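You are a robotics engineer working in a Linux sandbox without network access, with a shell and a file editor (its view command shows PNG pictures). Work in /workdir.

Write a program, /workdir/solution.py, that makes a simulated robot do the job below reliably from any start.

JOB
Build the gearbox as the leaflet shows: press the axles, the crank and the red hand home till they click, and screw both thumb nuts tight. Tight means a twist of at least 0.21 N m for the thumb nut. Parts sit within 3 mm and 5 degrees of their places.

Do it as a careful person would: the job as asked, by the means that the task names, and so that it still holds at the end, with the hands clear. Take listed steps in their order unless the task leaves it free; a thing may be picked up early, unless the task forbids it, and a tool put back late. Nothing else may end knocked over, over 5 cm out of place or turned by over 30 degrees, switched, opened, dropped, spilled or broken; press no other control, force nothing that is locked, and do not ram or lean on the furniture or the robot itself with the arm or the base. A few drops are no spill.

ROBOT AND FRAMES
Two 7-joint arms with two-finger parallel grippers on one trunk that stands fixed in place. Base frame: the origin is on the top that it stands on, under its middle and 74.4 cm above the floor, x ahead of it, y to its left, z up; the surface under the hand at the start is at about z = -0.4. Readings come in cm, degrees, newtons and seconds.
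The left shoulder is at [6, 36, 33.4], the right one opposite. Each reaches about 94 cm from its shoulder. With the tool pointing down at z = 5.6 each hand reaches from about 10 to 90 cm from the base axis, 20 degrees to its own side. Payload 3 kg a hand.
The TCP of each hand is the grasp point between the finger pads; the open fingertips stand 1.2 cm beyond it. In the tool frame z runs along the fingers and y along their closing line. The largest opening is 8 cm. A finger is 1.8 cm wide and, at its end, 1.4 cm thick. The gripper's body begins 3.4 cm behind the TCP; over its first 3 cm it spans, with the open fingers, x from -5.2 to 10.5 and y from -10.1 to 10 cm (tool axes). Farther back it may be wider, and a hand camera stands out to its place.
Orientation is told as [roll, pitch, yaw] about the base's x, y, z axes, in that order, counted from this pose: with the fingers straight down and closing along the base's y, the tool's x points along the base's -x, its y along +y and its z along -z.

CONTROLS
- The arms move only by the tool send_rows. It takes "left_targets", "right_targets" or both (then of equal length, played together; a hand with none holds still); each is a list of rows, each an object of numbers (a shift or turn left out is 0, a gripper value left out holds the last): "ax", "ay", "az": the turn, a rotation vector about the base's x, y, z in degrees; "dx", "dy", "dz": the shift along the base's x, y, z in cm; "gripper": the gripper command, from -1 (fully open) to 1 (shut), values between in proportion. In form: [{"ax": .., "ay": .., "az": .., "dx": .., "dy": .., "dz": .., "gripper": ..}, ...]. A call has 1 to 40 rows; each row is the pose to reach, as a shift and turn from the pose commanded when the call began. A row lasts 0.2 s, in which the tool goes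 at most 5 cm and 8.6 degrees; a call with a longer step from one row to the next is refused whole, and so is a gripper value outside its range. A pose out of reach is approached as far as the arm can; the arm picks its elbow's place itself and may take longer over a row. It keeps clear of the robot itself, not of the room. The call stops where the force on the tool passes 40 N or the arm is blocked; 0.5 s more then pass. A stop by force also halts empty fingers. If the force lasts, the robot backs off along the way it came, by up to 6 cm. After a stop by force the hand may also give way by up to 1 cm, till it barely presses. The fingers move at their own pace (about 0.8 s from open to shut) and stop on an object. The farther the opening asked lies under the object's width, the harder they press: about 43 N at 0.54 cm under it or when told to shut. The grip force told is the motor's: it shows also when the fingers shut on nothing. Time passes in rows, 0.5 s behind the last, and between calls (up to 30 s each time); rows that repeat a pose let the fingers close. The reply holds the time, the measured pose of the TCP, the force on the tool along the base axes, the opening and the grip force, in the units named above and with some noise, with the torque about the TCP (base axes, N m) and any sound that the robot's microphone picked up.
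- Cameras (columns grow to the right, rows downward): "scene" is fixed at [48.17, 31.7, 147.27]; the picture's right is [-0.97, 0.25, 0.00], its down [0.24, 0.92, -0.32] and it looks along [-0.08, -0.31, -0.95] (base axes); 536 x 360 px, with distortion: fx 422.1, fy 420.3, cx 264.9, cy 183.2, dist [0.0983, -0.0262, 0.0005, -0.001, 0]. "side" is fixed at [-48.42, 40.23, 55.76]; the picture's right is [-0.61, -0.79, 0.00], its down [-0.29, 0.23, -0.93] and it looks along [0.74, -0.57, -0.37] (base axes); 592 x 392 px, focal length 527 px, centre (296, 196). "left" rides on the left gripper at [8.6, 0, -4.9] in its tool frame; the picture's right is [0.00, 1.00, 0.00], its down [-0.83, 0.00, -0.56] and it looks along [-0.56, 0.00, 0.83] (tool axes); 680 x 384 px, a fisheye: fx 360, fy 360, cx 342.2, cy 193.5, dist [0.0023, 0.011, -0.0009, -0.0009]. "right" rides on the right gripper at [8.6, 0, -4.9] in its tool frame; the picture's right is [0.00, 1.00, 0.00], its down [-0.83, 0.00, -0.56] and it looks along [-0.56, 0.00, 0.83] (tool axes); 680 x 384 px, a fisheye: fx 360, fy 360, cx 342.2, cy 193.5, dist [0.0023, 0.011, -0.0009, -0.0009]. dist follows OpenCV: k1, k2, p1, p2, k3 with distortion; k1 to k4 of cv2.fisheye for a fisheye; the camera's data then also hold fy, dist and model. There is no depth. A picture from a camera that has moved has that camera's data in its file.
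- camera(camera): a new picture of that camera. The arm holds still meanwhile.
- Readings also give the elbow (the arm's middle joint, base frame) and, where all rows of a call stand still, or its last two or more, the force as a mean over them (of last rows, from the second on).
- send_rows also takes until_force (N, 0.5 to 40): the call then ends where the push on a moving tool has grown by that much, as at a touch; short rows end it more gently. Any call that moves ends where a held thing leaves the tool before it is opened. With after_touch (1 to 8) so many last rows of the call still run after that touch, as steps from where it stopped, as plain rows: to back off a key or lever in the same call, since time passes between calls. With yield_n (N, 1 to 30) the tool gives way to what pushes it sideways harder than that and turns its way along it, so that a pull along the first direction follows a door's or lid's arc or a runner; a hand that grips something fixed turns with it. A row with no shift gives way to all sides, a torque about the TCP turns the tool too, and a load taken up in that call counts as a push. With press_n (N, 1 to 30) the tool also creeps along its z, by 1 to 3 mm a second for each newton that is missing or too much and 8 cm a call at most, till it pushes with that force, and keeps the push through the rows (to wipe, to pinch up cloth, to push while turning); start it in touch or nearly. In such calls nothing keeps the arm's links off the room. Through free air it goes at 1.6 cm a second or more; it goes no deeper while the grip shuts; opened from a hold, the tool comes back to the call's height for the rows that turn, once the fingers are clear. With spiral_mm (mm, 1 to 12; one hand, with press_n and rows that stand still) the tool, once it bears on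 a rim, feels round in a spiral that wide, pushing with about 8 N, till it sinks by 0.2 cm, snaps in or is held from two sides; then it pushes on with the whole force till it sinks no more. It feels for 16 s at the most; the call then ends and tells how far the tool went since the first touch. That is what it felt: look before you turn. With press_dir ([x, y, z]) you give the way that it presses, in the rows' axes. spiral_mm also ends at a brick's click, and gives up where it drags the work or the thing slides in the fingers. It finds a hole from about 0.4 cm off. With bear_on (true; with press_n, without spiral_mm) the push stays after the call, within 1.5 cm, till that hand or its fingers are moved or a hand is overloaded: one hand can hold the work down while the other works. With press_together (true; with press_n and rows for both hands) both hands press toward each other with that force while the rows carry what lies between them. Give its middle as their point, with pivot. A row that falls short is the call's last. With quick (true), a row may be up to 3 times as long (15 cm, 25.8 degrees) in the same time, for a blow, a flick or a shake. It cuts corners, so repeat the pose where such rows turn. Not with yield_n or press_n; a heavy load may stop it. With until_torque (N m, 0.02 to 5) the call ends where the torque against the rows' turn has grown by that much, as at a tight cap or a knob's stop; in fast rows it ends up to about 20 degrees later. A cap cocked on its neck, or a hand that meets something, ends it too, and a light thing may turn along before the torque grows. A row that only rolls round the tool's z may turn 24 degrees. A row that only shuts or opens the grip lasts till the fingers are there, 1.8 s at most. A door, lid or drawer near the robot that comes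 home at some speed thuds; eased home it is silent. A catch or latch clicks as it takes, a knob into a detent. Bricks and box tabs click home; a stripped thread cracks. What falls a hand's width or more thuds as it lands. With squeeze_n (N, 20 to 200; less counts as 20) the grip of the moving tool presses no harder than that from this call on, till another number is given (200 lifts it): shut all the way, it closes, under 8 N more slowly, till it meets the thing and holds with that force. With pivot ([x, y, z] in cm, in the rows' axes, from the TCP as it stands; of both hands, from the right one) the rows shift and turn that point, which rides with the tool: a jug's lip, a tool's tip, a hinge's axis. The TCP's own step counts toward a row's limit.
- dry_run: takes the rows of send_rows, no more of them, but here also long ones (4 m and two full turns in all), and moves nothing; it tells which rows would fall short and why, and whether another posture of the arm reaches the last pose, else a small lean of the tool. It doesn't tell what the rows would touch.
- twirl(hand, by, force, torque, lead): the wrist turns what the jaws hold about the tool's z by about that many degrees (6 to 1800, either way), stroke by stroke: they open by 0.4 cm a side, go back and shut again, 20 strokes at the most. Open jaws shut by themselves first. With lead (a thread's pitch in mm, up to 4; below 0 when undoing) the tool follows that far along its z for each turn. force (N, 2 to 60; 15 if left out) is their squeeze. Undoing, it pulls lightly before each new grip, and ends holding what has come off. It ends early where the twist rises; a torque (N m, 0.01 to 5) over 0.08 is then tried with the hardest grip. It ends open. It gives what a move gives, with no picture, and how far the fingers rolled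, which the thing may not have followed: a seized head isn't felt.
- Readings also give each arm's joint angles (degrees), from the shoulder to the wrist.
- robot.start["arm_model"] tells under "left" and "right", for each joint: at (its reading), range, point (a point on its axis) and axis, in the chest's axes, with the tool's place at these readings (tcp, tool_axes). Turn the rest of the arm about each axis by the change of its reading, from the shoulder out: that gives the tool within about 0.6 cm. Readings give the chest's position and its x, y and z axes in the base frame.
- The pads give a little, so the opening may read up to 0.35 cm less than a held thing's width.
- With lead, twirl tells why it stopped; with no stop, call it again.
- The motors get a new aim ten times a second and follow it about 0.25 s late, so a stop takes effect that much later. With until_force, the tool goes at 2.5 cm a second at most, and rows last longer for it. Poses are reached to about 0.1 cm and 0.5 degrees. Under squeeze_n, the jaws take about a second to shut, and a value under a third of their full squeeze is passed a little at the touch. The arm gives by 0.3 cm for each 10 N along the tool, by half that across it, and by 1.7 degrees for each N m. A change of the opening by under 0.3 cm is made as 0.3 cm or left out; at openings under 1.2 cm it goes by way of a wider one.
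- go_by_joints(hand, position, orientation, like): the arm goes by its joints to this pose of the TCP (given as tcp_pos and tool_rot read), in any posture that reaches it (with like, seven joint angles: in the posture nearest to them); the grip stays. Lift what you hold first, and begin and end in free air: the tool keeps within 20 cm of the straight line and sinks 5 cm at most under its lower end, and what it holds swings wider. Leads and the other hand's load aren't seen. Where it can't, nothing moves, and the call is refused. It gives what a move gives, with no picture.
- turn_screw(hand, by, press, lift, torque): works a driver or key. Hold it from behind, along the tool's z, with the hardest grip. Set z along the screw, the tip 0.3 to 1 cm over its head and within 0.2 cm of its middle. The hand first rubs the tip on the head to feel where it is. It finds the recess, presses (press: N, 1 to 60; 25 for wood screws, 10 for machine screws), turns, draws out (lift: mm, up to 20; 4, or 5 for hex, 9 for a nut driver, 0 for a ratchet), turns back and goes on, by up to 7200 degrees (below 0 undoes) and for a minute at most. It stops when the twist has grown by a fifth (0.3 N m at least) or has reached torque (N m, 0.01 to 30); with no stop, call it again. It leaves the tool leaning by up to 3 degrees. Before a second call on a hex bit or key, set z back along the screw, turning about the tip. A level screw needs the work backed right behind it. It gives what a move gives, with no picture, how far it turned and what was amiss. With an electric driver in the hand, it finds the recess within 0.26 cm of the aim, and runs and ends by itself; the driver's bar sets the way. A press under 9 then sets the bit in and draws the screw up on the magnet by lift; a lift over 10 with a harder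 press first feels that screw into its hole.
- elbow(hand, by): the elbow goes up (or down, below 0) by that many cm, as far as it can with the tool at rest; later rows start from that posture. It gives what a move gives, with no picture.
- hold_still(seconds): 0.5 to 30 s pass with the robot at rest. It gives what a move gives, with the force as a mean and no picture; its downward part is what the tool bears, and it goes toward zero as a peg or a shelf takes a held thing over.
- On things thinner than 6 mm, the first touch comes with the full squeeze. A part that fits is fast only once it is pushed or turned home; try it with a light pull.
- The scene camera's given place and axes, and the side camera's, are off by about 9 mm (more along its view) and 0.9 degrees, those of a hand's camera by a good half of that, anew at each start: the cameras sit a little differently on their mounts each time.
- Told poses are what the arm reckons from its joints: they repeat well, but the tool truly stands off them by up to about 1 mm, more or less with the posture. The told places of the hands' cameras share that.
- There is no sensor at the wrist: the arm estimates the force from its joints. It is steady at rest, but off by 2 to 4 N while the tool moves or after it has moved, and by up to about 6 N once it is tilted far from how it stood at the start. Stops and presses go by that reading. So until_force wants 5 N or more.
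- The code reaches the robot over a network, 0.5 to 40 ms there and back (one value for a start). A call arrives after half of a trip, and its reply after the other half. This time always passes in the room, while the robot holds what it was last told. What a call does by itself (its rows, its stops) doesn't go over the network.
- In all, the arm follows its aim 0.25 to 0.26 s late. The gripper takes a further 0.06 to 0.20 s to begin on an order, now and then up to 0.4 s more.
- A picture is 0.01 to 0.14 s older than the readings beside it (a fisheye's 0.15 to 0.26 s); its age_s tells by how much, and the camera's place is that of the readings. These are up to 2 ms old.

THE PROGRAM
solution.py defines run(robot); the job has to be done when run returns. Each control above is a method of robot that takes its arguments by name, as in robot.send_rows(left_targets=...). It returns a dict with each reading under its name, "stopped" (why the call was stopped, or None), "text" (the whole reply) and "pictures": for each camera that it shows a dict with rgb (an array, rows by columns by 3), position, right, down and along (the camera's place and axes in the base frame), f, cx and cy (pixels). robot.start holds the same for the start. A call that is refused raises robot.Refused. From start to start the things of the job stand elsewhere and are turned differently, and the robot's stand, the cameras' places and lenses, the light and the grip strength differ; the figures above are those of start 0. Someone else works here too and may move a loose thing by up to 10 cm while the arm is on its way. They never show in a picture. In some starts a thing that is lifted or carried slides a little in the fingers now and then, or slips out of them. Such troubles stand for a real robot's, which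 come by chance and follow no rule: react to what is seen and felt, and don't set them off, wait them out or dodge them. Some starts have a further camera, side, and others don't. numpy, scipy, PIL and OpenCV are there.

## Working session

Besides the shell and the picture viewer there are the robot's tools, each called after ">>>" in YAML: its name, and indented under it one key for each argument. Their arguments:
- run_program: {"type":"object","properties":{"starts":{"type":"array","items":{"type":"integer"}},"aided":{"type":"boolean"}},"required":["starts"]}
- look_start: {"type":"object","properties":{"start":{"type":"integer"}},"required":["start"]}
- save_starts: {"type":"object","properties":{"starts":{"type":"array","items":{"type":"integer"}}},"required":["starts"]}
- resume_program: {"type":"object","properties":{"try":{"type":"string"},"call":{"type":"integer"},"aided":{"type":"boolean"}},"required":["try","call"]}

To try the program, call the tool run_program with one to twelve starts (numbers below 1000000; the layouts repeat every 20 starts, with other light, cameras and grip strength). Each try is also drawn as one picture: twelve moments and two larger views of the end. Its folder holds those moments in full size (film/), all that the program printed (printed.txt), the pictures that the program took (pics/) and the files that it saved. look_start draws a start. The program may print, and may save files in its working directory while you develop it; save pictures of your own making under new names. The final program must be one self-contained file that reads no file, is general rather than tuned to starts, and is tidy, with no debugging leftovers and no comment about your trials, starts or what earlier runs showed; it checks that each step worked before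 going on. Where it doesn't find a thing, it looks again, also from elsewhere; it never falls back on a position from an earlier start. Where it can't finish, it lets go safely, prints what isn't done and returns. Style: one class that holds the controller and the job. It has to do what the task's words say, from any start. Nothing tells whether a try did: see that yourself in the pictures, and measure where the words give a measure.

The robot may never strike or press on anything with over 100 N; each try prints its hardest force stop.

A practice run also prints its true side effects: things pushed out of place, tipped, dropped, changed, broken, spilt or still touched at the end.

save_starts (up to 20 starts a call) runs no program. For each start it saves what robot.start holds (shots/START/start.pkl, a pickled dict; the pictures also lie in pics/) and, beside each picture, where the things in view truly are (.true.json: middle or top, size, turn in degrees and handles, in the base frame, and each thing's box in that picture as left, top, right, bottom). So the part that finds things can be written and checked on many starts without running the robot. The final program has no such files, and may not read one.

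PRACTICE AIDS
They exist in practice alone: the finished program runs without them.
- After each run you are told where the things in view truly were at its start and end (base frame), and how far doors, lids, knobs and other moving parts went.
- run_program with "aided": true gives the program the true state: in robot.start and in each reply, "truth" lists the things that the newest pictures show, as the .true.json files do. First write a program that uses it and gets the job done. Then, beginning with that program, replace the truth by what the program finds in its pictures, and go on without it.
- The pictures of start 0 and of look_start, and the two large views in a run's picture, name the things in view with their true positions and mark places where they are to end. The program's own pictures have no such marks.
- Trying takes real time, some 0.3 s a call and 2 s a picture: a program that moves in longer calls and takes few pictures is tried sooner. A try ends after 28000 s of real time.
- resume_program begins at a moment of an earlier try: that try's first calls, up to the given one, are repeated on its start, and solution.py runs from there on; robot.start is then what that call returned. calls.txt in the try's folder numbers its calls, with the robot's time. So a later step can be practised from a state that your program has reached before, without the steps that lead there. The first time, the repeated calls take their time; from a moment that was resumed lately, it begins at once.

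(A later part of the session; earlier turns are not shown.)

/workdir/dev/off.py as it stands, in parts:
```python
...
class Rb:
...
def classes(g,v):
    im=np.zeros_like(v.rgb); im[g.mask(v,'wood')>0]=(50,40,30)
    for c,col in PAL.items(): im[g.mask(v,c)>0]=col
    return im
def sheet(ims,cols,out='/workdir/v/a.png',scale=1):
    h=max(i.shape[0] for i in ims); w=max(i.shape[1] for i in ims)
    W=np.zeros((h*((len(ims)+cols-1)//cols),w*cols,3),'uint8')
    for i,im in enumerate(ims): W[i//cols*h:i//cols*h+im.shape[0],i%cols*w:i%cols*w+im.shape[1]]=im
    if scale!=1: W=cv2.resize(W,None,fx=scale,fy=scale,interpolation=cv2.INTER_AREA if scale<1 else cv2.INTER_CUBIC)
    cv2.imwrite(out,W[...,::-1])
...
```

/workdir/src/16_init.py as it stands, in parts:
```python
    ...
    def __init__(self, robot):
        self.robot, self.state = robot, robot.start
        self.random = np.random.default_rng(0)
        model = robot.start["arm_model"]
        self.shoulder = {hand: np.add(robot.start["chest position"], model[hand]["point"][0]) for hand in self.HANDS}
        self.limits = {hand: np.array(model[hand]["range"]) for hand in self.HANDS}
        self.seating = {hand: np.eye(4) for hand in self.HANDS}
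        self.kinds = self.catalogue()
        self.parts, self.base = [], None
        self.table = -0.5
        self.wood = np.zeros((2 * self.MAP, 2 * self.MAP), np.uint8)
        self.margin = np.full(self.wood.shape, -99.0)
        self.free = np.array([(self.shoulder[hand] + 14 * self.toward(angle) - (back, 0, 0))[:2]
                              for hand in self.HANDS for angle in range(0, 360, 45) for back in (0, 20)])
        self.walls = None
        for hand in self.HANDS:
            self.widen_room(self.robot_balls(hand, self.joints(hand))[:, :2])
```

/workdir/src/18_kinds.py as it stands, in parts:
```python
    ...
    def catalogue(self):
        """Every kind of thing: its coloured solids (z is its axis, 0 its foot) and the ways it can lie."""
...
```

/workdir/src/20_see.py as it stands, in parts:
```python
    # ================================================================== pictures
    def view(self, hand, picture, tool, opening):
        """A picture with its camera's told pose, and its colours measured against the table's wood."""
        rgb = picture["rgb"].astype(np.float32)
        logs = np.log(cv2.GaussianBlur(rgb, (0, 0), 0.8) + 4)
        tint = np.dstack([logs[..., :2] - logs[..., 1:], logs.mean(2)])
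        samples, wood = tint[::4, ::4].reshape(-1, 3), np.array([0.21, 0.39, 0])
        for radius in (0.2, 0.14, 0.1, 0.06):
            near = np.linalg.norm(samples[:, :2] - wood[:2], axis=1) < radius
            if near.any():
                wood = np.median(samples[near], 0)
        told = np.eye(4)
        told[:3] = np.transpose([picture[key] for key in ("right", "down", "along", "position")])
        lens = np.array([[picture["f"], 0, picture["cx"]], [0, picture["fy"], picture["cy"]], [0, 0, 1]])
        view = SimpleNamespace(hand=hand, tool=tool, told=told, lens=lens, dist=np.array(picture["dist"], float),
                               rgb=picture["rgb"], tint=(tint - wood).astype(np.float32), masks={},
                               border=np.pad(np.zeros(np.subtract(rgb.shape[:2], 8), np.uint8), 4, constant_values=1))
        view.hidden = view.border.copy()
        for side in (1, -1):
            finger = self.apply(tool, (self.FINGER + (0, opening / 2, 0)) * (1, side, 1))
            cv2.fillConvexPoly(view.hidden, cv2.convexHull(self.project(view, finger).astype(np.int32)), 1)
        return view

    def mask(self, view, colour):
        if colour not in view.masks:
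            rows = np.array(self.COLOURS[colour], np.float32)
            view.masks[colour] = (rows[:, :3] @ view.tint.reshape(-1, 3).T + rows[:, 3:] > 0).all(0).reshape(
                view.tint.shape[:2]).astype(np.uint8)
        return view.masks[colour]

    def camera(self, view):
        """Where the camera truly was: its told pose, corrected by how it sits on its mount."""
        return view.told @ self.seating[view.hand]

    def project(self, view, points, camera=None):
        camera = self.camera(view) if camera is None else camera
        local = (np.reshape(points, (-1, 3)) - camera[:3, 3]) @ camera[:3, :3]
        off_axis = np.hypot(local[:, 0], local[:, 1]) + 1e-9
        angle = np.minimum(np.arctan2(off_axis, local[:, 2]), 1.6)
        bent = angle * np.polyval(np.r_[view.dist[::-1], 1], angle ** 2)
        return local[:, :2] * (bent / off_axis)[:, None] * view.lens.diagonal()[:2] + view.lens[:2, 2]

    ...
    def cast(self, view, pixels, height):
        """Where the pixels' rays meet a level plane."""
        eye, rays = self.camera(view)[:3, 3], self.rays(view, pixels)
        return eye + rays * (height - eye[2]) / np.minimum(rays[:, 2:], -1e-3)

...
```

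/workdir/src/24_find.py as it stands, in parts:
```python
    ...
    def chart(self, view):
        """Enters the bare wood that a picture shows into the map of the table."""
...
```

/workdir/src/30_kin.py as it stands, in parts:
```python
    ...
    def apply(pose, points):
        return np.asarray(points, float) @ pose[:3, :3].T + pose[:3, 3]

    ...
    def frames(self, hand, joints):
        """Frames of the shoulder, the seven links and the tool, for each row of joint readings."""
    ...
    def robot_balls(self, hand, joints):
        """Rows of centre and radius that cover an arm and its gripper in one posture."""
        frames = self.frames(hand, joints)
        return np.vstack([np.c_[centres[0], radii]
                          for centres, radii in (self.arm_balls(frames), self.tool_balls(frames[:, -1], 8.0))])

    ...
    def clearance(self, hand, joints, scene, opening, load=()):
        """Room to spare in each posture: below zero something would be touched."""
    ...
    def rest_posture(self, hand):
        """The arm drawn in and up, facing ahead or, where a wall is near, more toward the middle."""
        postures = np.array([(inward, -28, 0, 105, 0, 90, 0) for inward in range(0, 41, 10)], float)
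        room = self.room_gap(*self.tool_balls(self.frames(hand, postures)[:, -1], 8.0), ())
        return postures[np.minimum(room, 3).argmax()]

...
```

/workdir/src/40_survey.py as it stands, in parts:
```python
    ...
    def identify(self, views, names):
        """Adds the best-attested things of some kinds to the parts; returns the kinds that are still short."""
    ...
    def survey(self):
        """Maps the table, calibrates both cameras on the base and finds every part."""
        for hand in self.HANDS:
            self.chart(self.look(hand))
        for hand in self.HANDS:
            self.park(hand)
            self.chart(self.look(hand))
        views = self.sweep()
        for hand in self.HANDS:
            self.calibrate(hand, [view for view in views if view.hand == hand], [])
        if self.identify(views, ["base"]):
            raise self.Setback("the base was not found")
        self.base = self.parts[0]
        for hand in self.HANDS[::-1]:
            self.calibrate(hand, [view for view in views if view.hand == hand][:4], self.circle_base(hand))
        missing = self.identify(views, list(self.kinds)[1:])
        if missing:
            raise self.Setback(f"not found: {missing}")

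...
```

```bash
cd /workdir && cat src/50_handle.py dev/tail.py dev/off.py mk.sh
```

```text
    # ================================================================== choosing how to take a part
    def grasps(self, part, tilts):
        """Tool poses that hold a part as it stands or lies, leaning about the fingers' closing line."""
        kind, pose = part.kind, part.pose
        pads = self.apply(pose, (0, 0, kind.grip))
        if abs(pose[2, 2]) < 0.95:
            yaws = self.heading(pose[:3, 2]) + np.array([0, 180])
            pads = self.apply(pose, ((kind.corners[:, 0].min() + kind.corners[:, 0].max()) / 2, 0, max(kind.grip, 1.45)))
        elif kind.turns > 1:
            yaws = self.heading(pose[:3, 0]) + np.array([0, 180])
        else:
            yaws = np.arange(0, 360, 15)
        for yaw, tilt in product(yaws, tilts):
            tool = self.pose(pads, yaw, tilt) @ self.DOWN
            tool[2, 3] = max(pads[2], self.table + 0.15 + 0.85 * abs(tool[2, 2]) + 0.9 * abs(tool[2, 0]))
            yield self.shifted(tool, -self.PAD * tool[:3, 2])

    def breadth(self, part):
        """How wide a part is where the fingers take it."""
        lying = abs(part.pose[2, 2]) < 0.95 and part.kind.turns > 1
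        return np.ptp(part.kind.corners[:, 0]) if lying else part.kind.width

    def pickups(self, hand, part, tilts):
        """Stations at which a hand can take a part, the best first."""
        scene = self.scene(hand, True, [part])
        for play in (1.8, 0.7):
            opening = min(self.breadth(part) + play, 8)
            ways = [[self.shifted(tool, -rise * (tool[:3, 2] + (0, 0, -1)) / 2) for rise in (9, 4.5, 0)]
                    for tool in self.grasps(part, tilts)]
            stations = self.stations(hand, ways, scene, opening)
            for station in stations:
                station.opening, station.held = opening, np.linalg.inv(station.way[-1]) @ part.pose
            if stations:
                return stations
        return []

    def seat(self, step, turn=0.0):
        return self.pose((step.x, 0, step.home), turn)

    def approach(self, step, held, turn):
        """Tool poses for a step: over its hole or pin, at its mouth, and as far down as the hand may follow."""
        home = self.base.pose @ self.seat(step, turn) @ np.linalg.inv(held)
        mouth = self.raised(home, step.entry - step.home)
        return [self.raised(mouth, 3), mouth, self.raised(home, max(self.table + step.entry - 2.9 - home[2, 3], 0))]

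    def deliveries(self, hand, part, step, held):
        """Stations at which a hand that holds a part so can do a step, the best first."""
        scene = self.scene(hand, True, [part])
        turns = {1: np.arange(0, 360, 30) + self.heading(held[:3, 0]), 2: (0, 180)}.get(part.kind.turns, (0,))
        stations = self.stations(hand, [self.approach(step, held, turn) for turn in turns], scene, part.kind.width + 1)
        for station in stations:
            station.turn = self.heading((np.linalg.inv(self.base.pose) @ station.way[0] @ held)[:3, 0])
        return stations

    def direct_plan(self, parts, step, limit):
        """The best way for one hand to take one of the parts from above and fit it, or None."""
        plans = []
        for part, hand in product(parts, self.HANDS):
            if part.pose[2, 2] > 0.95:
                for pickup in self.pickups(hand, part, (0,))[:min(part.kind.turns, 2)]:
                    for delivery in self.deliveries(hand, part, step, pickup.held)[:1]:
                        if delivery.cost < limit:
                            plans.append((pickup.cost + 2 * delivery.cost, part, pickup))
        return min(plans, key=lambda plan: plan[0])[1:] if plans else None

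    def free_spots(self, part, hand):
        """Bare places of the table where a hand can take a part at its ease, those nearest the part first."""
        spots = np.array([(x, y, self.table + 1) for x in range(16, 62, 3) for y in range(-70, 71, 3)])
        reach = np.linalg.norm((spots - self.shoulder[hand])[:, :2], axis=1)
        spots = spots[(reach > 34) & (reach < 68) & (self.margin[self.cells(spots)] > 10)]
        bare = cv2.distanceTransform(self.wood, cv2.DIST_L2, 5)[self.cells(spots)]
        room = np.minimum(self.block_gaps(spots - (0, 0, 1), self.blocks([part])), bare)
        room -= np.linalg.norm(part.kind.corners[:, :2], axis=1).max()
        cost = np.linalg.norm(spots - part.pose[:3, 3], axis=1) - 8 * np.minimum(room, 5)
        return spots[[index for index in cost.argsort() if room[index] > 1.5]]

    def setdowns(self, hand, part, held, spot):
        """Stations at which a hand that holds a part so can stand it on a spot, if need be not quite upright."""
        scene = self.scene(hand, True, [part])
        upright = np.degrees(np.arctan2(held[0, 2], -held[2, 2]))
        for short in (0, 8, 16)[:1 + 2 * (abs(upright) > 24)]:
            ways = []
            for yaw in range(0, 360, 30):
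                tool = self.pose(yaw=yaw, pitch=upright - np.sign(upright) * short) @ self.DOWN
                foot = self.apply(tool @ held, part.kind.corners)[:, 2].min()
                tool[:3, 3] = (*(spot - (tool @ held)[:3, 3])[:2], self.table + 0.1 - foot)
                ways.append([self.shifted(tool, -rise * (tool[:3, 2] + (0, 0, -1)) / 2) for rise in (8, 4, 0)])
            stations = self.stations(hand, ways, scene, self.breadth(part) + 1.5)
            if stations:
                return stations
        return []

    def relay_plan(self, parts, step, limit):
        """A way to bring one of the parts, upright, to where a hand that can do the step reaches it."""
        for part in parts:
            square = np.linalg.inv(self.raised(self.DOWN, part.kind.grip + self.PAD))
            fitters = [hand for hand in self.HANDS
                       if any(station.cost < limit for station in self.deliveries(hand, part, step, square))]
            lying = part.pose[2, 2] < 0.95
            pickups = [pickup for hand in self.HANDS
                       for pickup in self.pickups(hand, part, (-24, 50) if lying else (0, -12, -24, -36, 20, 40))]
            pickups = [pickup for pickup in pickups if pickup.held[2, 2] < -0.3]
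            for pickup in sorted(pickups, key=lambda pickup: pickup.cost + abs(pickup.held[0, 2]))[:4]:
                for fitter in sorted(fitters, key=lambda hand: hand != pickup.hand):
                    for spot in self.free_spots(part, fitter)[:40:3]:
                        if any(station.cost < limit for station in self.setdowns(pickup.hand, part, pickup.held, spot)):
                            return part, pickup, spot
        return None

    # ================================================================== taking and putting down
    def load(self, part, held):
        """Balls over a held part, in the tool frame."""
        corners = part.kind.corners
        points = np.vstack([corners[::max(len(corners) // 24, 1)], corners[:8] * (0.5, 1, 1), (0, 0, 0)])
        return np.c_[self.apply(held, points), np.full(len(points), 0.6)]

    def go_to(self, station, load=()):
        self.park(self.other(station.hand))
        if not self.travel(station.hand, station.joints, load):
            raise self.Setback("the arm did not get there")

    def pick(self, part, pickup):
        """Looks at a part from close by, takes and lifts it; returns its pose in the tool frame."""
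        hand, kind = pickup.hand, part.kind
        self.grip(hand, 8)
        self.go_to(pickup)
        planned, views = part.pose.copy(), []
        free = 15 * (kind.turns > 1 or abs(part.pose[2, 2]) < 0.95)
        for pose in pickup.way[:2]:
            if views:
                self.move(hand, part.pose @ np.linalg.inv(planned) @ pose)
            views.append(self.look(hand))
            part.pose = self.fit(views, kind.shape, part.pose, (1, 1, 0.1, 0, 0, free), (16, 8, 5, 4))
            part.belief = self.agreement(views[-1], kind, part.pose) or 0
            if part.belief < 0.3:
                raise self.Setback(f"the {part.name} is not where it was")
        way = part.pose @ np.linalg.inv(planned) @ np.array(pickup.way)
        self.grip(hand, pickup.opening)
        self.move(hand, way[1])
        self.move(hand, way[2], 0.4, until_force=12)
        self.move(hand, way[2])
        held = np.linalg.inv(self.tool(hand)) @ part.pose
        self.grip(hand, 0, squeeze_n=200)
        self.look(hand)
        self.move(hand, self.raised(way[2], 3), 0.6)
        self.move(hand, way[0])
        self.look(hand)
        if abs(self.opening(hand) - self.breadth(part)) > 0.5:
            raise self.Setback(f"the {part.name} is not in the fingers")
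        return held

    def relay(self, part, pickup, spot):
        hand = pickup.hand
        held = self.pick(part, pickup)
        station = self.setdowns(hand, part, held, spot)[0]
        self.go_to(station, self.load(part, held))
        self.move(hand, self.raised(station.way[2], 1))
        self.move(hand, station.way[2], 0.2, until_force=8)
        pose = self.tool(hand) @ held
        self.grip(hand, self.breadth(part) + 1.5)
        part.pose = self.pose((*pose[:2, 3], self.table), self.heading(pose[:3, 0]))
        self.move(hand, station.way[0])

    # ================================================================== fitting
    def install(self, part, pickup, step):
        hand = pickup.hand
        held = self.pick(part, pickup)
        station = self.deliveries(hand, part, step, held)[0]
        self.go_to(station, self.load(part, held))
        view = self.look(hand)
        if abs(self.opening(hand) - part.kind.width) > 0.5:
            raise self.Setback(f"the {part.name} slipped out")
        self.base.pose = self.fit([view], self.base.kind.shape, self.base.pose, (0.3, 0.3, 0.1, 0, 0, 0.5), (6, 3, 2))
        over, mouth, end = self.approach(step, held, station.turn)
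        self.move(hand, self.raised(mouth, 0.5))
        self.move(hand, self.raised(mouth, 0.4))
        self.look(hand)

        def foot():
            return (np.linalg.inv(self.base.pose) @ self.tool(hand) @ held)[2, 3]

        def press(force, rows=8, **options):
            self.call("send_rows", **{f"{hand}_targets": [{}] * rows}, press_n=force, **options)

        self.move(hand, self.raised(mouth, -0.8), 0.1, until_force=7)
        print("  foot", foot())
        if foot() > step.entry - 0.15:
            press(10, 3, spiral_mm=4)
            print("  foot", foot())
        if step.how == "screw":
            for _ in range(8):
                self.call("twirl", hand=hand, by=1800, force=25, torque=0.3, lead=1.25)
                print("  foot", foot())
                if foot() < step.home + 0.15:
                    break
        elif step.how == "press":
            press(30, 12)
        else:
            self.move(hand, end, 0.2, until_force=8)
            print("  foot", foot())
            if step.how == "mesh" and foot() > step.home + 0.3:
                self.call("send_rows", **{f"{hand}_targets": [{"az": a} for a in (3, 6, 9, 6, 3, 0, -3, -6, -9, -6, -3, 0)]}, press_n=5)
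        print("  foot", foot())
        self.grip(hand, part.kind.width + 1.2)
        part.seat = self.seat(step, station.turn)
        self.move(hand, self.raised(self.tool(hand), over[2, 3] + 1 - self.tool(hand)[2, 3]))
        self.look(hand)

    def do_step(self, step):
        for _ in range(3):
            parts = [part for part in self.parts if part.name == step.name and part.seat is None]
            for limit in (1.6, 9):
                plan = self.direct_plan(parts, step, limit)
                if plan:
                    return self.install(*plan, step)
                plan = self.relay_plan(parts, step, limit)
                if plan:
                    self.relay(*plan)
                    break
        raise self.Setback("no way")

    def build(self):
        self.survey()
        for row in self.STEPS:
            self.do_step(SimpleNamespace(**dict(zip(("name", "x", "entry", "home", "how"), row))))


def run(robot):
    GearboxBuilder(robot).build()


# ---- development tail
import time, pickle, traceback
np.set_printoptions(suppress=True, linewidth=200, precision=2)
TN={'gearbox base':'base','short brass collar':'short collar','medium brass collar':'medium collar','tall brass collar':'tall collar','input pinion':'pinion','output gear':'green gear','pillar sleeve':'sleeve','wooden bridge':'bridge','scale ring':'ring','steel axle':'axle'}
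class Dev(GearboxBuilder):
    n=0; cur=None
    def __init__(self,robot):
        self.log=[]; self.t0=time.time(); self.keys=set(robot.start); super().__init__(robot)
    def call(self,control,**a):
        self.n+=1
        h=a.get('hand') or ('left' if 'left_targets' in a else 'right')
        try: r=super().call(control,**a)
        except self.robot.Refused as e:
            print(f'    #{self.n} REFUSED',control,e); raise
        if control!='hold_still':
            o={k:v for k,v in a.items() if not k.endswith('targets') and k not in('hand','position','orientation','like')}
            x={k:v for k,v in r.items() if k not in self.keys and 'mean' not in k and k!='truth'}
            print(f'    #{self.n}',h[0],control[:4],o or '',np.array(r[h+'_tcp_pos']),np.array(r[h+'_tool_rot']),'F',np.array(r[h+'_ft_force']),'op',r[h+'_opening'],r[h+'_finger_force'],r['stopped'] or '',x or '')
        return r
    def look(self,hand):
        self.call('hold_still',seconds=0.7); r=self.robot.camera(camera=hand); self.n+=1; p=r['pictures'][hand]
        self.log.append(dict(n=self.n,hand=hand,tool=self.tool(hand),opening=self.opening(hand),truth=r.get('truth'),seating=dict(self.seating),table=self.table,cur=self.cur and self.cur.name,
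            parts=[(q.name,q.pose,q.seat) for q in self.parts],joints={h:self.joints(h) for h in self.HANDS},pic={k:v for k,v in p.items() if k!='rgb'}))
        T=[t for t in r.get('truth') or [] if self.cur and (TN.get(t['name'])==self.cur.name or t['name']=='double gear' and self.cur.name==('white gear' if t['size'][2]>4 else 'blue gear') or t['name'] not in TN and t['name']!='double gear' and self.cur.name.split()[-1] in t['name'])]
        T=sorted(T,key=lambda t:self.apart(t['centre'],self.tool(hand)[:3,3]))[:1]
        print(f'    #{self.n} look',*[(t['centre'],t.get('yaw'),t.get('tilt'),t.get('foot_top_z')) for t in T])
        return self.view(hand,p,self.tool(hand),self.opening(hand))
    def survey(self):
        super().survey()
        for p in self.parts: print('part',p.name,p.pose[:3,3],round(p.belief,2))
    def pick(self,part,pickup):
        self.cur=part; print('  pick',part.name,pickup.hand,part.pose[:3,3],'cost',round(pickup.cost,2),pickup.joints.round())
        held=super().pick(part,pickup); print('  picked at',part.pose[:3,3],'belief',round(part.belief,2),'held',held[:3,3]); return held
    def do_step(self,step):
        print('STEP',step.name,step.x,'t',self.state['time'],'real',round(time.time()-self.t0),'base',self.base.pose[:3,3],round(self.heading(self.base.pose[:3,0]),2)); return super().do_step(step)
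def run(robot):
    g=Dev(robot)
    try: g.build()
    except Exception: print(traceback.format_exc())
    pickle.dump(({k:v for k,v in robot.start.items() if k!='pictures'},g.log),open('log.pkl','wb'))
    print('END real',round(time.time()-g.t0)); print(' '*3000)
import pickle,numpy as np,sys,cv2,glob,time
sys.path.insert(0,'/workdir/dev')
np.set_printoptions(suppress=True,linewidth=200,precision=3)
exec(''.join(open(f).read() for f in sorted(glob.glob('/workdir/src/*.py'))))
STARTS=[s for s in range(20) if s!=9]
class Rb:
    class Refused(Exception): pass
def blank(st=None):
    g=GearboxBuilder.__new__(GearboxBuilder); g.seating={h:np.eye(4) for h in g.HANDS}
    return g
def data(s): return pickle.load(open(f'/workdir/data/views{s}.pkl','rb'))
PAL=dict(grey=(200,200,200),blue=(0,0,255),green=(0,200,0),brown=(140,60,140),orange=(255,130,0),red=(255,0,0),brass=(255,255,0),black=(0,130,130))
def classes(g,v):
    im=np.zeros_like(v.rgb); im[g.mask(v,'wood')>0]=(50,40,30)
    for c,col in PAL.items(): im[g.mask(v,c)>0]=col
    return im
def sheet(ims,cols,out='/workdir/v/a.png',scale=1):
    h=max(i.shape[0] for i in ims); w=max(i.shape[1] for i in ims)
    W=np.zeros((h*((len(ims)+cols-1)//cols),w*cols,3),'uint8')
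    for i,im in enumerate(ims): W[i//cols*h:i//cols*h+im.shape[0],i%cols*w:i%cols*w+im.shape[1]]=im
    if scale!=1: W=cv2.resize(W,None,fx=scale,fy=scale,interpolation=cv2.INTER_AREA if scale<1 else cv2.INTER_CUBIC)
    cv2.imwrite(out,W[...,::-1])
def draw(g,v,shape,pose,im=None,k=1,col=(0,255,0),reach=None):
    im=cv2.resize(v.rgb,None,fx=k,fy=k,interpolation=cv2.INTER_CUBIC) if im is None else im
    cam=np.linalg.inv(pose)@g.camera(v)
    def dots(P,c):
        for p in ((P+.5)*k-.5).round().astype(int):
            if 0<=p[0]<im.shape[1] and 0<=p[1]<im.shape[0]: im[p[1],p[0]]=c
    for c,sol in shape.items(): dots(g.outline(v,sol,cam)[1],col)
    if reach:
        e=g.edges(v,shape,cam,reach); dots(e[e[:,8]>.5][:,5:7],(255,0,255))
    return im
def crop(g,v,shape,pose,size=240,reach=None,pad=8,text=''):
    P=g.project(v,g.apply(pose,np.vstack([np.vstack(s) for s in shape.values()])))
    c=(P.min(0)+P.max(0))/2; half=np.ptp(P,axis=0).max()/2+pad; k=size/2/half
    im=cv2.warpAffine(v.rgb,np.array([[k,0,size/2-k*c[0]],[0,k,size/2-k*c[1]]]),(size,size),flags=cv2.INTER_CUBIC)
    im=np.clip(im*(110/max(im.mean(),20)),0,255).astype('uint8')
    cam=np.linalg.inv(pose)@g.camera(v)
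    def dots(P,col):
        for p in ((P-c)*k+size/2).round().astype(int):
            if 0<=p[0]<size and 0<=p[1]<size: im[p[1],p[0]]=col
    for cc,sol in shape.items(): dots(g.outline(v,sol,cam)[1],(0,255,255))
    if reach:
        e=g.edges(v,shape,cam,reach); dots(e[e[:,8]>.5][:,5:7],(255,0,255))
    im=im[::-1,::-1].copy(); cv2.putText(im,text,(2,11),0,.38,(255,255,255)); return im
from scipy.spatial import cKDTree
def measure(g,groups,fn,q,free,spread,reaches=(3,3,2,2),verbose=True):
    """groups: list of [views,pose]; poses float by spread; q[free] shared."""
    q=np.array(q,float); sp=np.array(spread,float); idx=np.flatnonzero(sp>0)
    for reach in reaches:
        A=np.eye(len(free))*1.; b=np.zeros(len(free)); allr=[]
        for G in groups:
            Jq=[];Jp=[];R=[]
            for v in G[0]:
                cam=np.linalg.inv(G[1])@g.camera(v)
                for c in fn(q):
                    e=g.edges(v,{c:fn(q)[c]},cam,reach); e=e[e[:,8]>.5]
                    if not len(e): continue
                    def d(qq):
                        _,P,N=g.outline(v,fn(qq)[c],cam); k=cKDTree(P).query(e[:,5:7])[1]; return ((P[k]-e[:,5:7])*N[k]).sum(1)
                    r=-e[:,7]; R.append(r); cols=[]
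                    for j in free:
                        dq=np.zeros(len(q)); dq[j]=.04
                        same=all(np.array_equal(x,y) for x,y in zip(fn(q+dq)[c],fn(q)[c]))
                        cols.append(r*0 if same else (d(q+dq)-d(q-dq))/.08)
                    Jq.append(np.array(cols).T); cols=[]
                    for j in idx:
                        by=np.zeros(6); by[j]=1e-3
                        cols.append((((g.project(v,e[:,:3],np.linalg.inv(g.nudged(G[1],by))@g.camera(v))-e[:,5:7])*e[:,3:5]).sum(1)-r)/1e-3)
                    Jp.append(np.array(cols).T)
            if not R: G[2:]=[None]; continue
            Jq=np.vstack(Jq);Jp=np.vstack(Jp);R=np.concatenate(R); w=1/(1+(R/(reach/3))**2); allr.append(R)
            Hpp=np.linalg.inv(Jp.T*w@Jp+np.diag(10/sp[idx]**2)); Hqp=Jq.T*w@Jp
            A+=Jq.T*w@Jq-Hqp@Hpp@Hqp.T; b+=Jq.T@(w*R)-Hqp@Hpp@(Jp.T@(w*R)); G[2:]=[(Hpp,Hqp,Jp.T@(w*R))]
        dq=-np.linalg.solve(A,b); q[free]+=dq
        for G in groups:
            if G[2] is None: continue
            Hpp,Hqp,gp=G[2]; by=np.zeros(6); by[idx]=-Hpp@(gp+Hqp.T@dq); G[1]=g.nudged(G[1],by)
        if verbose: print(q.round(3),np.median(abs(np.concatenate(allr))).round(3))
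    return q
#!/bin/sh
cd /workdir; cat src/*.py > solution.py; [ "$1" = final ] || cat dev/tail.py >> solution.py; python3 -c "exec(open('/workdir/solution.py').read())"
```

```bash
cd /workdir && cut -c1-260 runs/013_start3/printed.txt | head -90; ls runs/013_start3 runs/013_start3/pics | head -60
```

```text
    #2 look
    #4 look
    #5 l go_b  [47.23 36.03 63.67] [  0.  -13.2  -0.2] F [-0.3  0.1 -1.2] op 8.0 0.0  
    #7 look
    #8 r go_b  [ 47.2  -36.04  63.68] [  0.3 -13.   -0.3] F [ 0.9 -0.9  0.2] op 8.0 0.0  
    #10 look
    #11 l go_b  [17.12  1.8  32.98] [ -0.1  35.9 -72.1] F [0.  2.  0.6] op 8.0 0.1  
    #13 look
    #14 l go_b  [32.05 14.19 33.01] [ -0.3  40.2 -39.9] F [-0.5  0.7 -1.7] op 8.0 0.1  
    #16 look
    #17 l go_b  [39.72  7.72 32.99] [ -0.2   5.  -39.8] F [-0.8  0.3 -1.1] op 8.0 0.0  
    #19 look
    #20 l go_b  [49.9  33.69 32.99] [ 0.  5. -3.] F [-0.8  0.  -0.9] op 8.0 0.1  
    #22 look
    #23 l go_b  [39.96 34.26 33.04] [ 0.  39.9 -2.9] F [ 0.9 -0.6 -0.9] op 8.0 0.0  
    #25 look
    #26 l go_b  [33.82 55.49 32.99] [ 0.2 40.1 35.2] F [ 0.  -1.8  0.7] op 8.0 0.1  
    #28 look
    #29 l go_b  [42.02 61.21 32.99] [ 0.   5.1 35. ] F [-1.5  0.3 -1.4] op 8.0 0.1  
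    #31 look
    #32 l go_b  [17.58 67.93 33.  ] [-0.2 36.1 70.1] F [ 1.1 -0.6  0.6] op 8.0 0.0  
    #34 look
    #35 l go_b  [47.25 35.95 63.67] [  0.1 -12.9   0. ] F [-0.7  0.1 -0.3] op 8.0 0.0  
    #36 r go_b  [17.06 -1.8  32.98] [ 0.  36.2 71.9] F [0.9 1.2 0.6] op 8.0 0.0  
    #38 look
    #39 r go_b  [ 32.02 -14.18  33.  ] [ 0.2 40.2 40.2] F [-0.2  1.3  0.5] op 8.0 0.1  
    #41 look
    #42 r go_b  [39.7  -7.72 32.99] [ 0.2  5.2 40. ] F [ 1.2  0.6 -0.3] op 8.0 0.0  
    #44 look
    #45 r go_b  [ 49.9  -33.73  32.97] [-0.1  5.1  3.2] F [0.3 0.3 0.4] op 8.0 0.0  
    #47 look
    #48 r go_b  [ 39.91 -34.21  33.  ] [ 0.1 39.9  3.1] F [0.8 0.2 0.3] op 8.0 0.0  
    #50 look
    #51 r go_b  [ 33.81 -55.53  32.99] [  0.2  40.  -35. ] F [ 1.8  0.3 -0.3] op 8.0 0.1  
    #53 look
    #54 r go_b  [ 41.99 -60.25  32.17] [  0.1   4.5 -37.3] F [ -2.2  31.4 -14.5] op 8.0 0.1  
    #55 r go_b  [ 41.94 -60.19  32.2 ] [ -0.5   3.9 -37.8] F [0.9 0.9 0.9] op 8.0 0.0 stopped (right hand): the force on the tool passed its limit at 54 N (the readings are from after the stop); the commanded pose is now the measured one {'stops so far': '1, t
    #56 r go_b  [30.56 15.32 16.04] [ -0.1   0.2 -25.8] F [-0.3 -0.5  0.1] op 8.0 0.1  {'stops so far': '1, the hardest at 54 N'}
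    #58 look
    #59 r go_b  [30.6  15.27 16.01] [ 0.3  0.  64.3] F [-0.6  0.4  1. ] op 8.0 0.0  {'stops so far': '1, the hardest at 54 N'}
    #61 look
    #62 r go_b  [30.64 15.27 15.97] [  0.   -0.1 154.4] F [0.2 0.4 0.2] op 8.0 0.1  {'stops so far': '1, the hardest at 54 N'}
    #64 look
    #65 r go_b  [30.6  15.31 15.99] [  -0.1    0.  -115.5] F [0.3 0.  0. ] op 8.0 0.2  {'stops so far': '1, the hardest at 54 N'}
    #67 look
    #68 r go_b  [ 47.22 -35.99  63.65] [ -0.1 -13.   -0.2] F [-0.2  0.4  0.3] op 8.0 0.1  {'stops so far': '1, the hardest at 54 N'}
    #69 l go_b  [33.6  12.93 15.96] [ 0.   0.  50.2] F [-1.   0.3 -0.3] op 8.0 0.1  {'stops so far': '1, the hardest at 54 N'}
    #71 look
    #72 l go_b  [33.63 12.95 15.96] [ -0.2   0.1 -40. ] F [ 0.7  0.4 -0.5] op 8.0 0.1  {'stops so far': '1, the hardest at 54 N'}
    #74 look
    #75 l go_b  [33.62 12.94 15.97] [  -0.2    0.1 -129.8] F [-0.5  1.5 -0.2] op 8.0 0.0  {'stops so far': '1, the hardest at 54 N'}
    #77 look
    #78 l go_b  [33.64 12.94 16.  ] [  0.    0.1 140.3] F [-0.2  0.3 -1.1] op 8.0 0.1  {'stops so far': '1, the hardest at 54 N'}
    #80 look
part base [30.65 15.38 -0.01] 0.73
part bridge [43.96 19.25 -0.05] 0.85
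part tall collar [ 35.99 -35.02  -0.02] 0.83
part sleeve [38.9  13.51 -0.02] 0.82
part ring [ 54.87 -12.86   0.01] 0.8
part sleeve [48.97 46.83 -0.02] 0.78
part green gear [ 46.16 -24.51  -0.02] 0.76
part short collar [ 31.8  -12.22  -0.01] 0.74
part short collar [27.12 -5.32 -0.01] 0.73
part holder [27.41 44.71 -0.03] 0.72
part nut [13.98  5.46  0.  ] 0.71
part pinion [52.7  29.77 -0.02] 0.7
part nut [34.39 37.99 -0.02] 0.7
part blue gear [ 7.16 51.86 -0.02] 0.7
part white gear [ 40.03 -13.42  -0.01] 0.7
part axle [27.65 38.31  0.58] 0.69
part axle [27.13 50.3   0.58] 0.67
part crank [38.12 48.32  1.07] 0.67
part axle [-34.65   8.07   0.59] 0.67
part red hand [20.16  4.91  0.  ] 0.61
part axle [27.35 46.32  0.58] 0.6
part medium collar [14.93 15.06 -0.01] 0.59
STEP axle -8.175 t 96.2 real 93 base [30.65 15.38 -0.01] -90.29
  pick axle right [-34.65   8.07   0.59] cost 0.22 [133.  22.  -0. 116.  -0.  42.  13.]
    #81 r send  [ 47.22 -36.    63.65] [ -0.2 -13.    0. ] F [-0.1  0.3  0.7] op 8.0 0.1  {"right joints allow a turn about the tool's z of": [130.0, -260.0], 'stops so far': '1, the hardest at 54 N'}
    #82 l go_b  [47.19 36.06 63.64] [ -0.2 -13.2   0. ] F [ 0.2  0.2 -0.5] op 8.0 0.1  {'stops so far': '1, the hardest at 54 N'}
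Traceback (most recent call last):
  File "solution.py", line 1096, in run
    try: g.build()
         ~~~~~~~^^
  File "solution.py", line 1052, in build
    self.do_step(SimpleNamespace(**dict(zip(("name", "x", "entry", "home", "how"), row))))
    ~~~~~~~~~~~~^^^^^^^^^^^^^^^^^^^^^^^^^^^^^^^^^^^^^^^^^^^^^^^^^^^^^^^^^^^^^^^^^^^^^^^^^^
  File "solution.py", line 1093, in do_step
    print('STEP',step.name,step.x,'t',self.state['time'],'real',round(time.time()-self.t0),'base',self.base.pose[:3,3],round(self.heading(self.base.pose[:3,0]),2)); return super().do_step(step)
                                                                                                                                                                            ~~~~~~~~~~~~~~~^^^^^^
runs/013_start3:
calls.txt
film
film.png
log.pkl
pics
printed.txt
solution.py

runs/013_start3/pics:
000_left.json
000_left.png
000_right.json
000_right.png
000_scene.json
000_scene.png
000_side.json
000_side.png
002_left.json
002_left.png
004_right.json
004_right.png
008_left.json
008_left.png
011_right.json
011_right.png
015_left.json
015_left.png
018_left.json
018_left.png
022_left.json
022_left.png
025_left.json
025_left.png
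029_left.json
029_left.png
032_left.json
032_left.png
036_left.json
036_left.png
039_left.json
039_left.png
044_right.json
044_right.png
048_right.json
048_right.png
051_right.json
051_right.png
055_right.json
055_right.png
058_right.json
058_right.png
062_right.json
062_right.png
068_right.json
068_right.png
072_right.json
072_right.png
075_right.json
075_right.png
```

View /workdir/runs/013_start3/film.png

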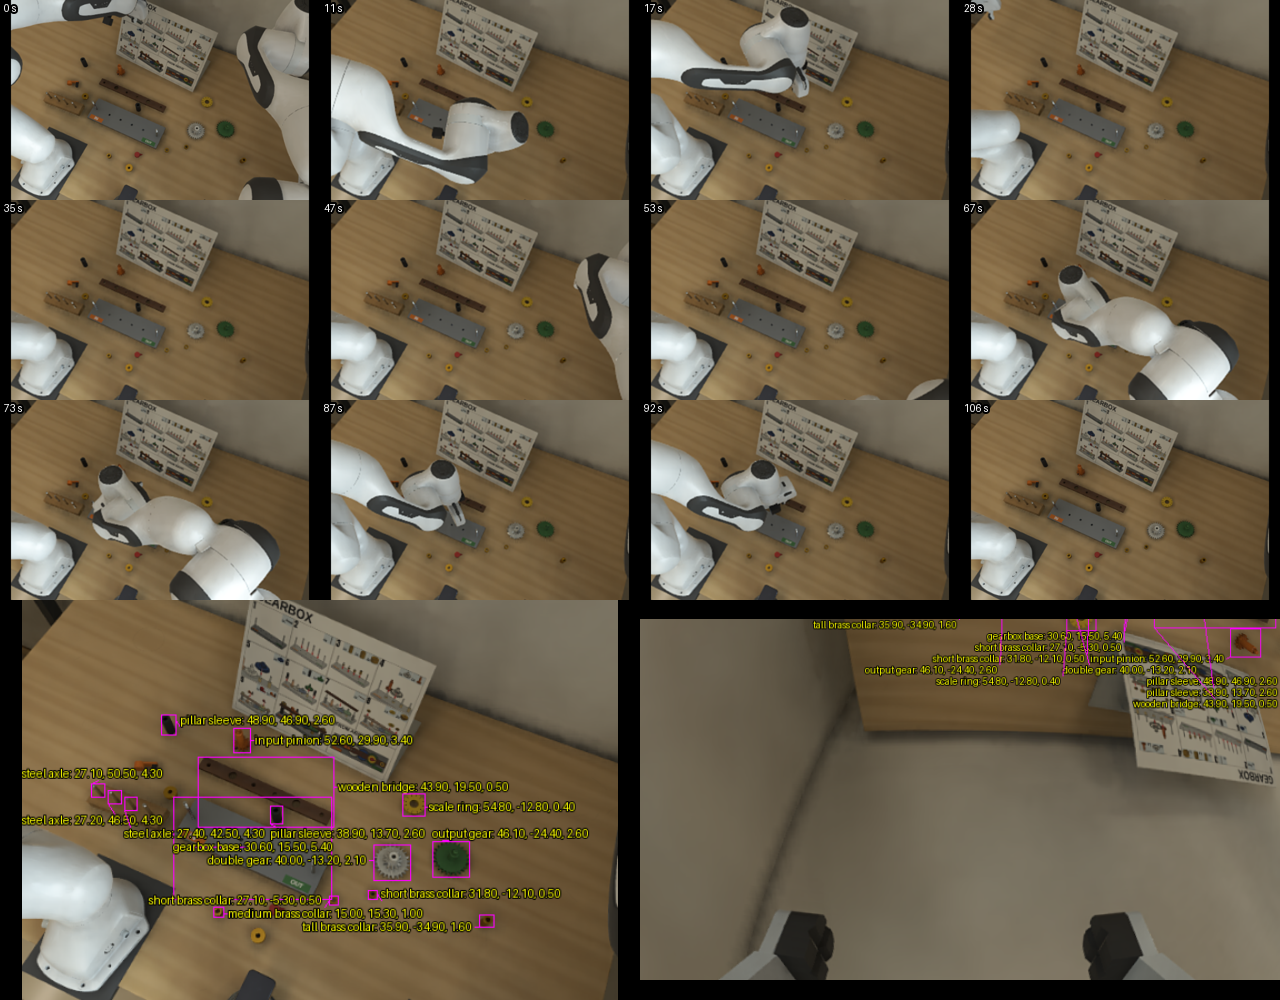

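```bash
cd /workdir && cat > dev/replay.py <<'E'
from off import *
import os,json
from PIL import Image
def load(run,cls=None):
    start,log=pickle.load(open(f'/workdir/runs/{run}/log.pkl','rb'))
    rb=Rb(); rb.start=start; g=(cls or GearboxBuilder)(rb)
    pics=sorted((f for f in glob.glob(f'/workdir/runs/{run}/pics/*.png') if not os.path.basename(f).startswith('000')),key=lambda f:int(os.path.basename(f).split('_')[0]))
    assert len(pics)>=len(log),(len(pics),len(log))
    for l,f in zip(log,pics[len(pics)-len(log):]): l['file']=f
    return g,log
def mk(g,l):
    p=dict(l['pic']); p['rgb']=np.array(Image.open(l['file']).convert('RGB'))
    return g.view(l['hand'],p,l['tool'],l['opening'])
E
cat > /tmp/a.py <<'E'
import sys; sys.path.insert(0,'/workdir/dev')
from replay import *
g,log=load('013_start3')
V=[mk(g,l) for l in log[:4]]
ims=[]
for v in V:
    g.chart(v); print(g.free.min(0),g.free.max(0))
    ims+= [v.rgb[::-1,::-1],classes(g,v)[::-1,::-1]]
sheet(ims,2,scale=.8)
E
python3 /tmp/a.py
```

```text
[-28.01 -50.  ] [84.605 88.856]
[-28.01  -60.325] [84.884 88.856]
[-28.01  -62.826] [ 84.884 103.028]
[ -28.01 -156.25] [169.921 103.028]
```

View /workdir/v/a.png

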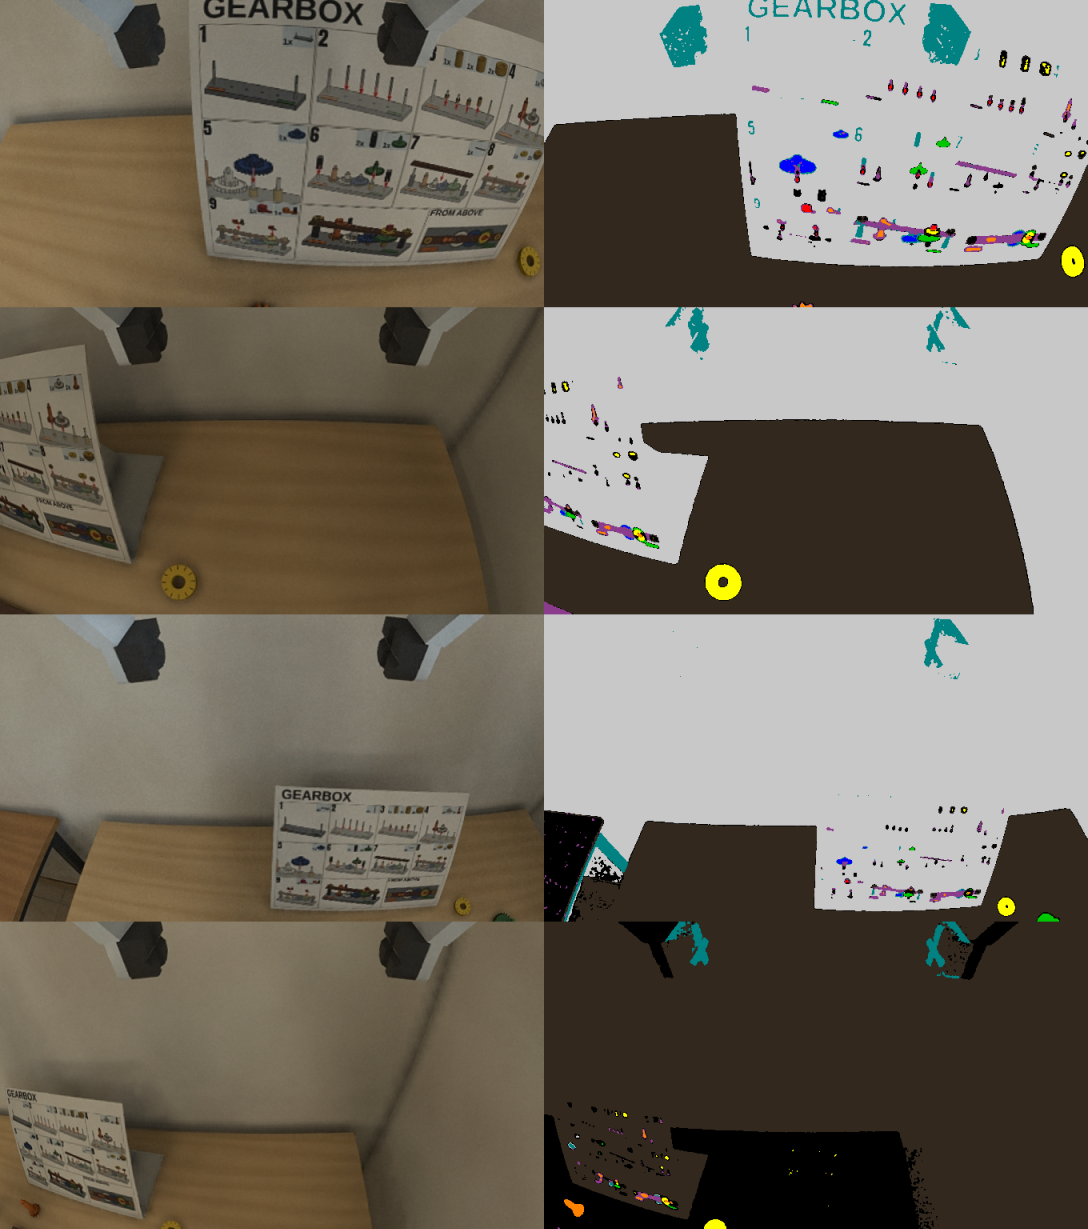

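```bash
cd /workdir && cat > /tmp/a.py <<'E'
import sys; sys.path.insert(0,'/workdir/dev')
from replay import *
g,log=load('013_start3')
print(g.limits['left'].T,g.limits['right'].T)
for q in [(0,-25,0,75,0,130,0),(0,-35,0,100,0,115,0),(0,-40,0,110,0,120,0),(0,-30,0,90,0,130,0),(0,-25,0,90,0,130,0),(0,-45,0,140,0,85,0),(0,-40,0,130,0,100,0),(0,-30,0,130,0,100,0),(0,-30,0,120,0,110,0),(0,-25,0,125,0,105,0)]:
    for h in ['left']:
        T=g.frames(h,np.array(q,float))[0,-1]; B=g.robot_balls(h,np.array(q,float))
        print(q,T[:3,3]-(6,36,0),Rotation.from_matrix((T@g.DOWN)[:3,:3]).as_euler('xyz',degrees=True).round(),'x',(B[:,0]-B[:,3]).min().round(),(B[:,0]+B[:,3]).max().round(),g.clearance(h,np.array(q,float),SimpleNamespace(balls=g.MAST,blocks=[]),8.))
E
python3 /tmp/a.py; python3 - <<'E'
import pickle,json,glob
import numpy as np
for s in [0,4,10,11,16,18,19]:
    P=pickle.load(open('/workdir/data/parts.pkl','rb'))[s]
    print(s,type(P)); break
print(str(P)[:600])
E
```

```text
[[-164.  -99. -164.    6. -164.  -33. -209.]
 [ 164.   99.  164.  174.  164.  179.  119.]] [[-164.  -99. -164.    6. -164.  -33. -209.]
 [ 164.   99.  164.  174.  164.  179.  119.]]
(0, -25, 0, 75, 0, 130, 0) [27.025  0.    75.819] [0. 0. 0.] x -10.0 39.0 [-2.626]
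(0, -35, 0, 100, 0, 115, 0) [28.739  0.    67.013] [0. 0. 0.] x -14.0 41.0 [-2.999]
(0, -40, 0, 110, 0, 120, 0) [24.332  0.    61.872] [ 0. 10.  0.] x -15.0 40.0 [-2.851]
(0, -30, 0, 90, 0, 130, 0) [25.537  0.    69.312] [ 0. 10.  0.] x -12.0 41.0 [-3.113]
(0, -25, 0, 90, 0, 130, 0) [28.571  0.    66.949] [ 0. 15.  0.] x -10.0 46.0 [-4.194]
(0, -45, 0, 140, 0, 85, 0) [31.252  0.    45.74 ] [0. 0. 0.] x -17.0 44.0 [-3.546]
(0, -40, 0, 130, 0, 100, 0) [29.47   0.    49.236] [ 0. 10.  0.] x -15.0 45.0 [-3.97]
(0, -30, 0, 130, 0, 100, 0) [31.773  0.    43.877] [ 0. 20.  0.] x -12.0 51.0 [-5.316]
(0, -30, 0, 120, 0, 110, 0) [30.924  0.    50.67 ] [ 0. 20.  0.] x -12.0 50.0 [-5.132]
(0, -25, 0, 125, 0, 105, 0) [32.589  0.    44.493] [ 0. 25.  0.] x -10.0 54.0 [-5.921]
0 <class 'list'>
[('axle', array([[-0.31190353, -0.95011378,  0.        , 31.98727299],
       [ 0.95011378, -0.31190353,  0.        , 12.06271927],
       [ 0.        ,  0.        ,  1.        ,  0.1986499 ],
       [ 0.        ,  0.        ,  0.        ,  1.        ]])), ('axle', array([[ 9.99975198e-01, -7.04303117e-03,  0.00000000e+00,
         3.42888931e+01],
       [ 7.04303117e-03,  9.99975198e-01,  0.00000000e+00,
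         8.67621702e+00],
       [ 0.00000000e+00,  0.00000000e+00,  1.00000000e+00,
         1.94815370e-01],
       [ 0.00000000e+00,  0.00000000e+00,  0.00000000e+00,
         1.00000000e
```

```bash
cd /workdir && python3 - <<'E'
import re
def sub(f,a,b):
    s=open(f).read(); assert a in s,(f,a); open(f,'w').write(s.replace(a,b))
sub('src/30_kin.py','(inward, -28, 0, 105, 0, 90, 0)','(inward, -30, 0, 90, 0, 130, 0)')
s=open('src/20_see.py').read()
i=s.index('    def view('); j=s.index('    def mask(')
s=s[:i]+'''    def view(self, hand, picture, tool, opening):
        """A picture with its camera's told pose, and its colours measured against the table's wood."""
        rgb = picture["rgb"]
        told = np.eye(4)
        told[:3] = np.transpose([picture[key] for key in ("right", "down", "along", "position")])
        lens = np.array([[picture["f"], 0, picture["cx"]], [0, picture["fy"], picture["cy"]], [0, 0, 1]])
        view = SimpleNamespace(hand=hand, tool=tool, told=told, lens=lens, dist=np.array(picture["dist"], float),
                               rgb=rgb, masks={},
                               border=np.pad(np.zeros(np.subtract(rgb.shape[:2], 8), np.uint8), 4, constant_values=1))
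        view.hidden = view.border.copy()
        for side in (1, -1):
            finger = self.apply(tool, (self.FINGER + (0, opening / 2, 0)) * (1, side, 1))
            cv2.fillConvexPoly(view.hidden, cv2.convexHull(self.project(view, finger).astype(np.int32)), 1)
        logs = np.log(cv2.GaussianBlur(rgb.astype(np.float32), (0, 0), 0.8) + 4)
        tint = np.dstack([logs[..., :2] - logs[..., 1:], logs.mean(2)])
        view.tint = (tint - self.wood_tint(view, tint)).astype(np.float32)
        return view

    def wood_tint(self, view, tint):
        """How the table looks in a picture: at first its commonest warm colour just ahead of the robot."""
        pixels = np.argwhere(view.hidden[::4, ::4] == 0) * 4
        samples, known = tint[tuple(pixels.T)], self.tints[view.hand]
        if known:
            wood, radii = np.median(known, 0), (0.08, 0.06)
        else:
            wood, radii = np.array([0.21, 0.39, 4.4]), (0.2, 0.14, 0.1, 0.06)
            distance = np.linalg.norm(self.cast(view, pixels[:, ::-1], self.table) - (30, 0, 0), axis=1)
            samples = samples[distance < np.quantile(distance, 0.2)]
        for radius in radii:
            near = np.linalg.norm(samples[:, :2] - wood[:2], axis=1) < radius
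            if near.sum() > 100:
                wood = np.median(samples[near], 0)
        known.append(wood)
        return wood

'''+s[j:]
open('src/20_see.py','w').write(s)
sub('src/16_init.py','        self.kinds = self.catalogue()','        self.tints = {hand: [] for hand in self.HANDS}\n        self.kinds = self.catalogue()')
sub('src/40_survey.py','''        missing = self.identify(views, list(self.kinds)[1:])
''','''        missing = self.identify(views, [name for name in self.kinds if name not in ("base", "axle")])
        holder = next(part for part in self.parts if part.name == "holder")
        for slot in (-6, -2, 2, 6):
            self.parts.append(SimpleNamespace(name="axle", kind=self.kinds["axle"], seat=None, belief=holder.belief,
                                              pose=holder.pose @ self.pose((slot, 0, 0.6))))
''')
sub('dev/tail.py',"and k!='truth'}","and k!='truth' and 'allow' not in k and 'so far' not in k}")
E
./mk.sh
```

```text
(no output)
```

>>> run_program:
  starts: [0]
  aided: true

```text
start 0: the program ran to its end; ended at 261 s after 213 calls; force stops 0; side effects: none; picture: runs/014_start0/film.png
truly, at the start (base frame, cm): gearbox base middle [25.8, -18.6, 5.0], turned -89.0 degrees; short brass collar middle [8.0, -50.9, 0.1], turned 122.0 degrees; short brass collar middle [24.2, -38.6, 0.1], turned -50.0 degrees; medium brass collar middle [46.3, -52.8, 0.7], turned 154.0 degrees; tall brass collar middle [22.3, -49.0, 1.2], turned 32.0 degrees; input pinion middle [13.9, -24.0, 3.1], turned -5.0 degrees; double gear middle [38.4, -61.4, 1.8], turned -18.0 degrees; double gear middle [52.9, 24.9, 1.2], turned -179.0 degrees; output gear middle [14.6, -65.0, 2.3], turned 40.0 degrees;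 pillar sleeve middle [42.7, 25.3, 2.3], turned -112.0 degrees; pillar sleeve middle [34.8, -16.2, 2.3], turned 81.0 degrees; wooden bridge middle [42.3, -17.0, 0.1], turned -85.0 degrees; scale ring middle [59.6, -46.7, 0.1], turned -3.0 degrees; steel axle middle [29.8, 15.4, 4.0], turned -147.0 degrees; steel axle middle [32.0, 12.1, 4.0], turned -147.0 degrees; steel axle middle [34.2, 8.7, 4.0], turned -147.0 degrees
truly, at the end (base frame, cm): gearbox base middle [25.8, -18.6, 5.0], turned -89.0 degrees; short brass collar middle [8.0, -50.9, 0.1], turned 122.0 degrees; short brass collar middle [24.2, -38.6, 0.1], turned -50.0 degrees; medium brass collar middle [46.3, -52.8, 0.7], turned 154.0 degrees; tall brass collar middle [22.3, -49.0, 1.2], turned 32.0 degrees; input pinion middle [13.9, -24.0, 3.1], turned -5.0 degrees; double gear middle [38.4, -61.4, 1.8], turned -18.0 degrees; double gear middle [52.9, 24.9, 1.2], turned -179.0 degrees; output gear middle [14.6, -65.0, 2.3], turned 40.0 degrees; pillar sleeve middle [42.7, 25.3, 2.3], turned -112.0 degrees; pillar sleeve middle [34.8, -16.2, 2.3], turned 81.0 degrees; wooden bridge middle [42.3, -17.0, 0.1], turned -85.0 degrees; scale ring middle [59.6, -46.7, 0.1], turned -3.0 degrees; steel axle middle [25.8, -21.4, 4.2], turned -133.0 degrees; steel axle middle [25.7, -16.0, 4.2], turned 178.0 degrees; steel axle middle [26.1, -26.9, 4.2], turned -164.0 degrees
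```

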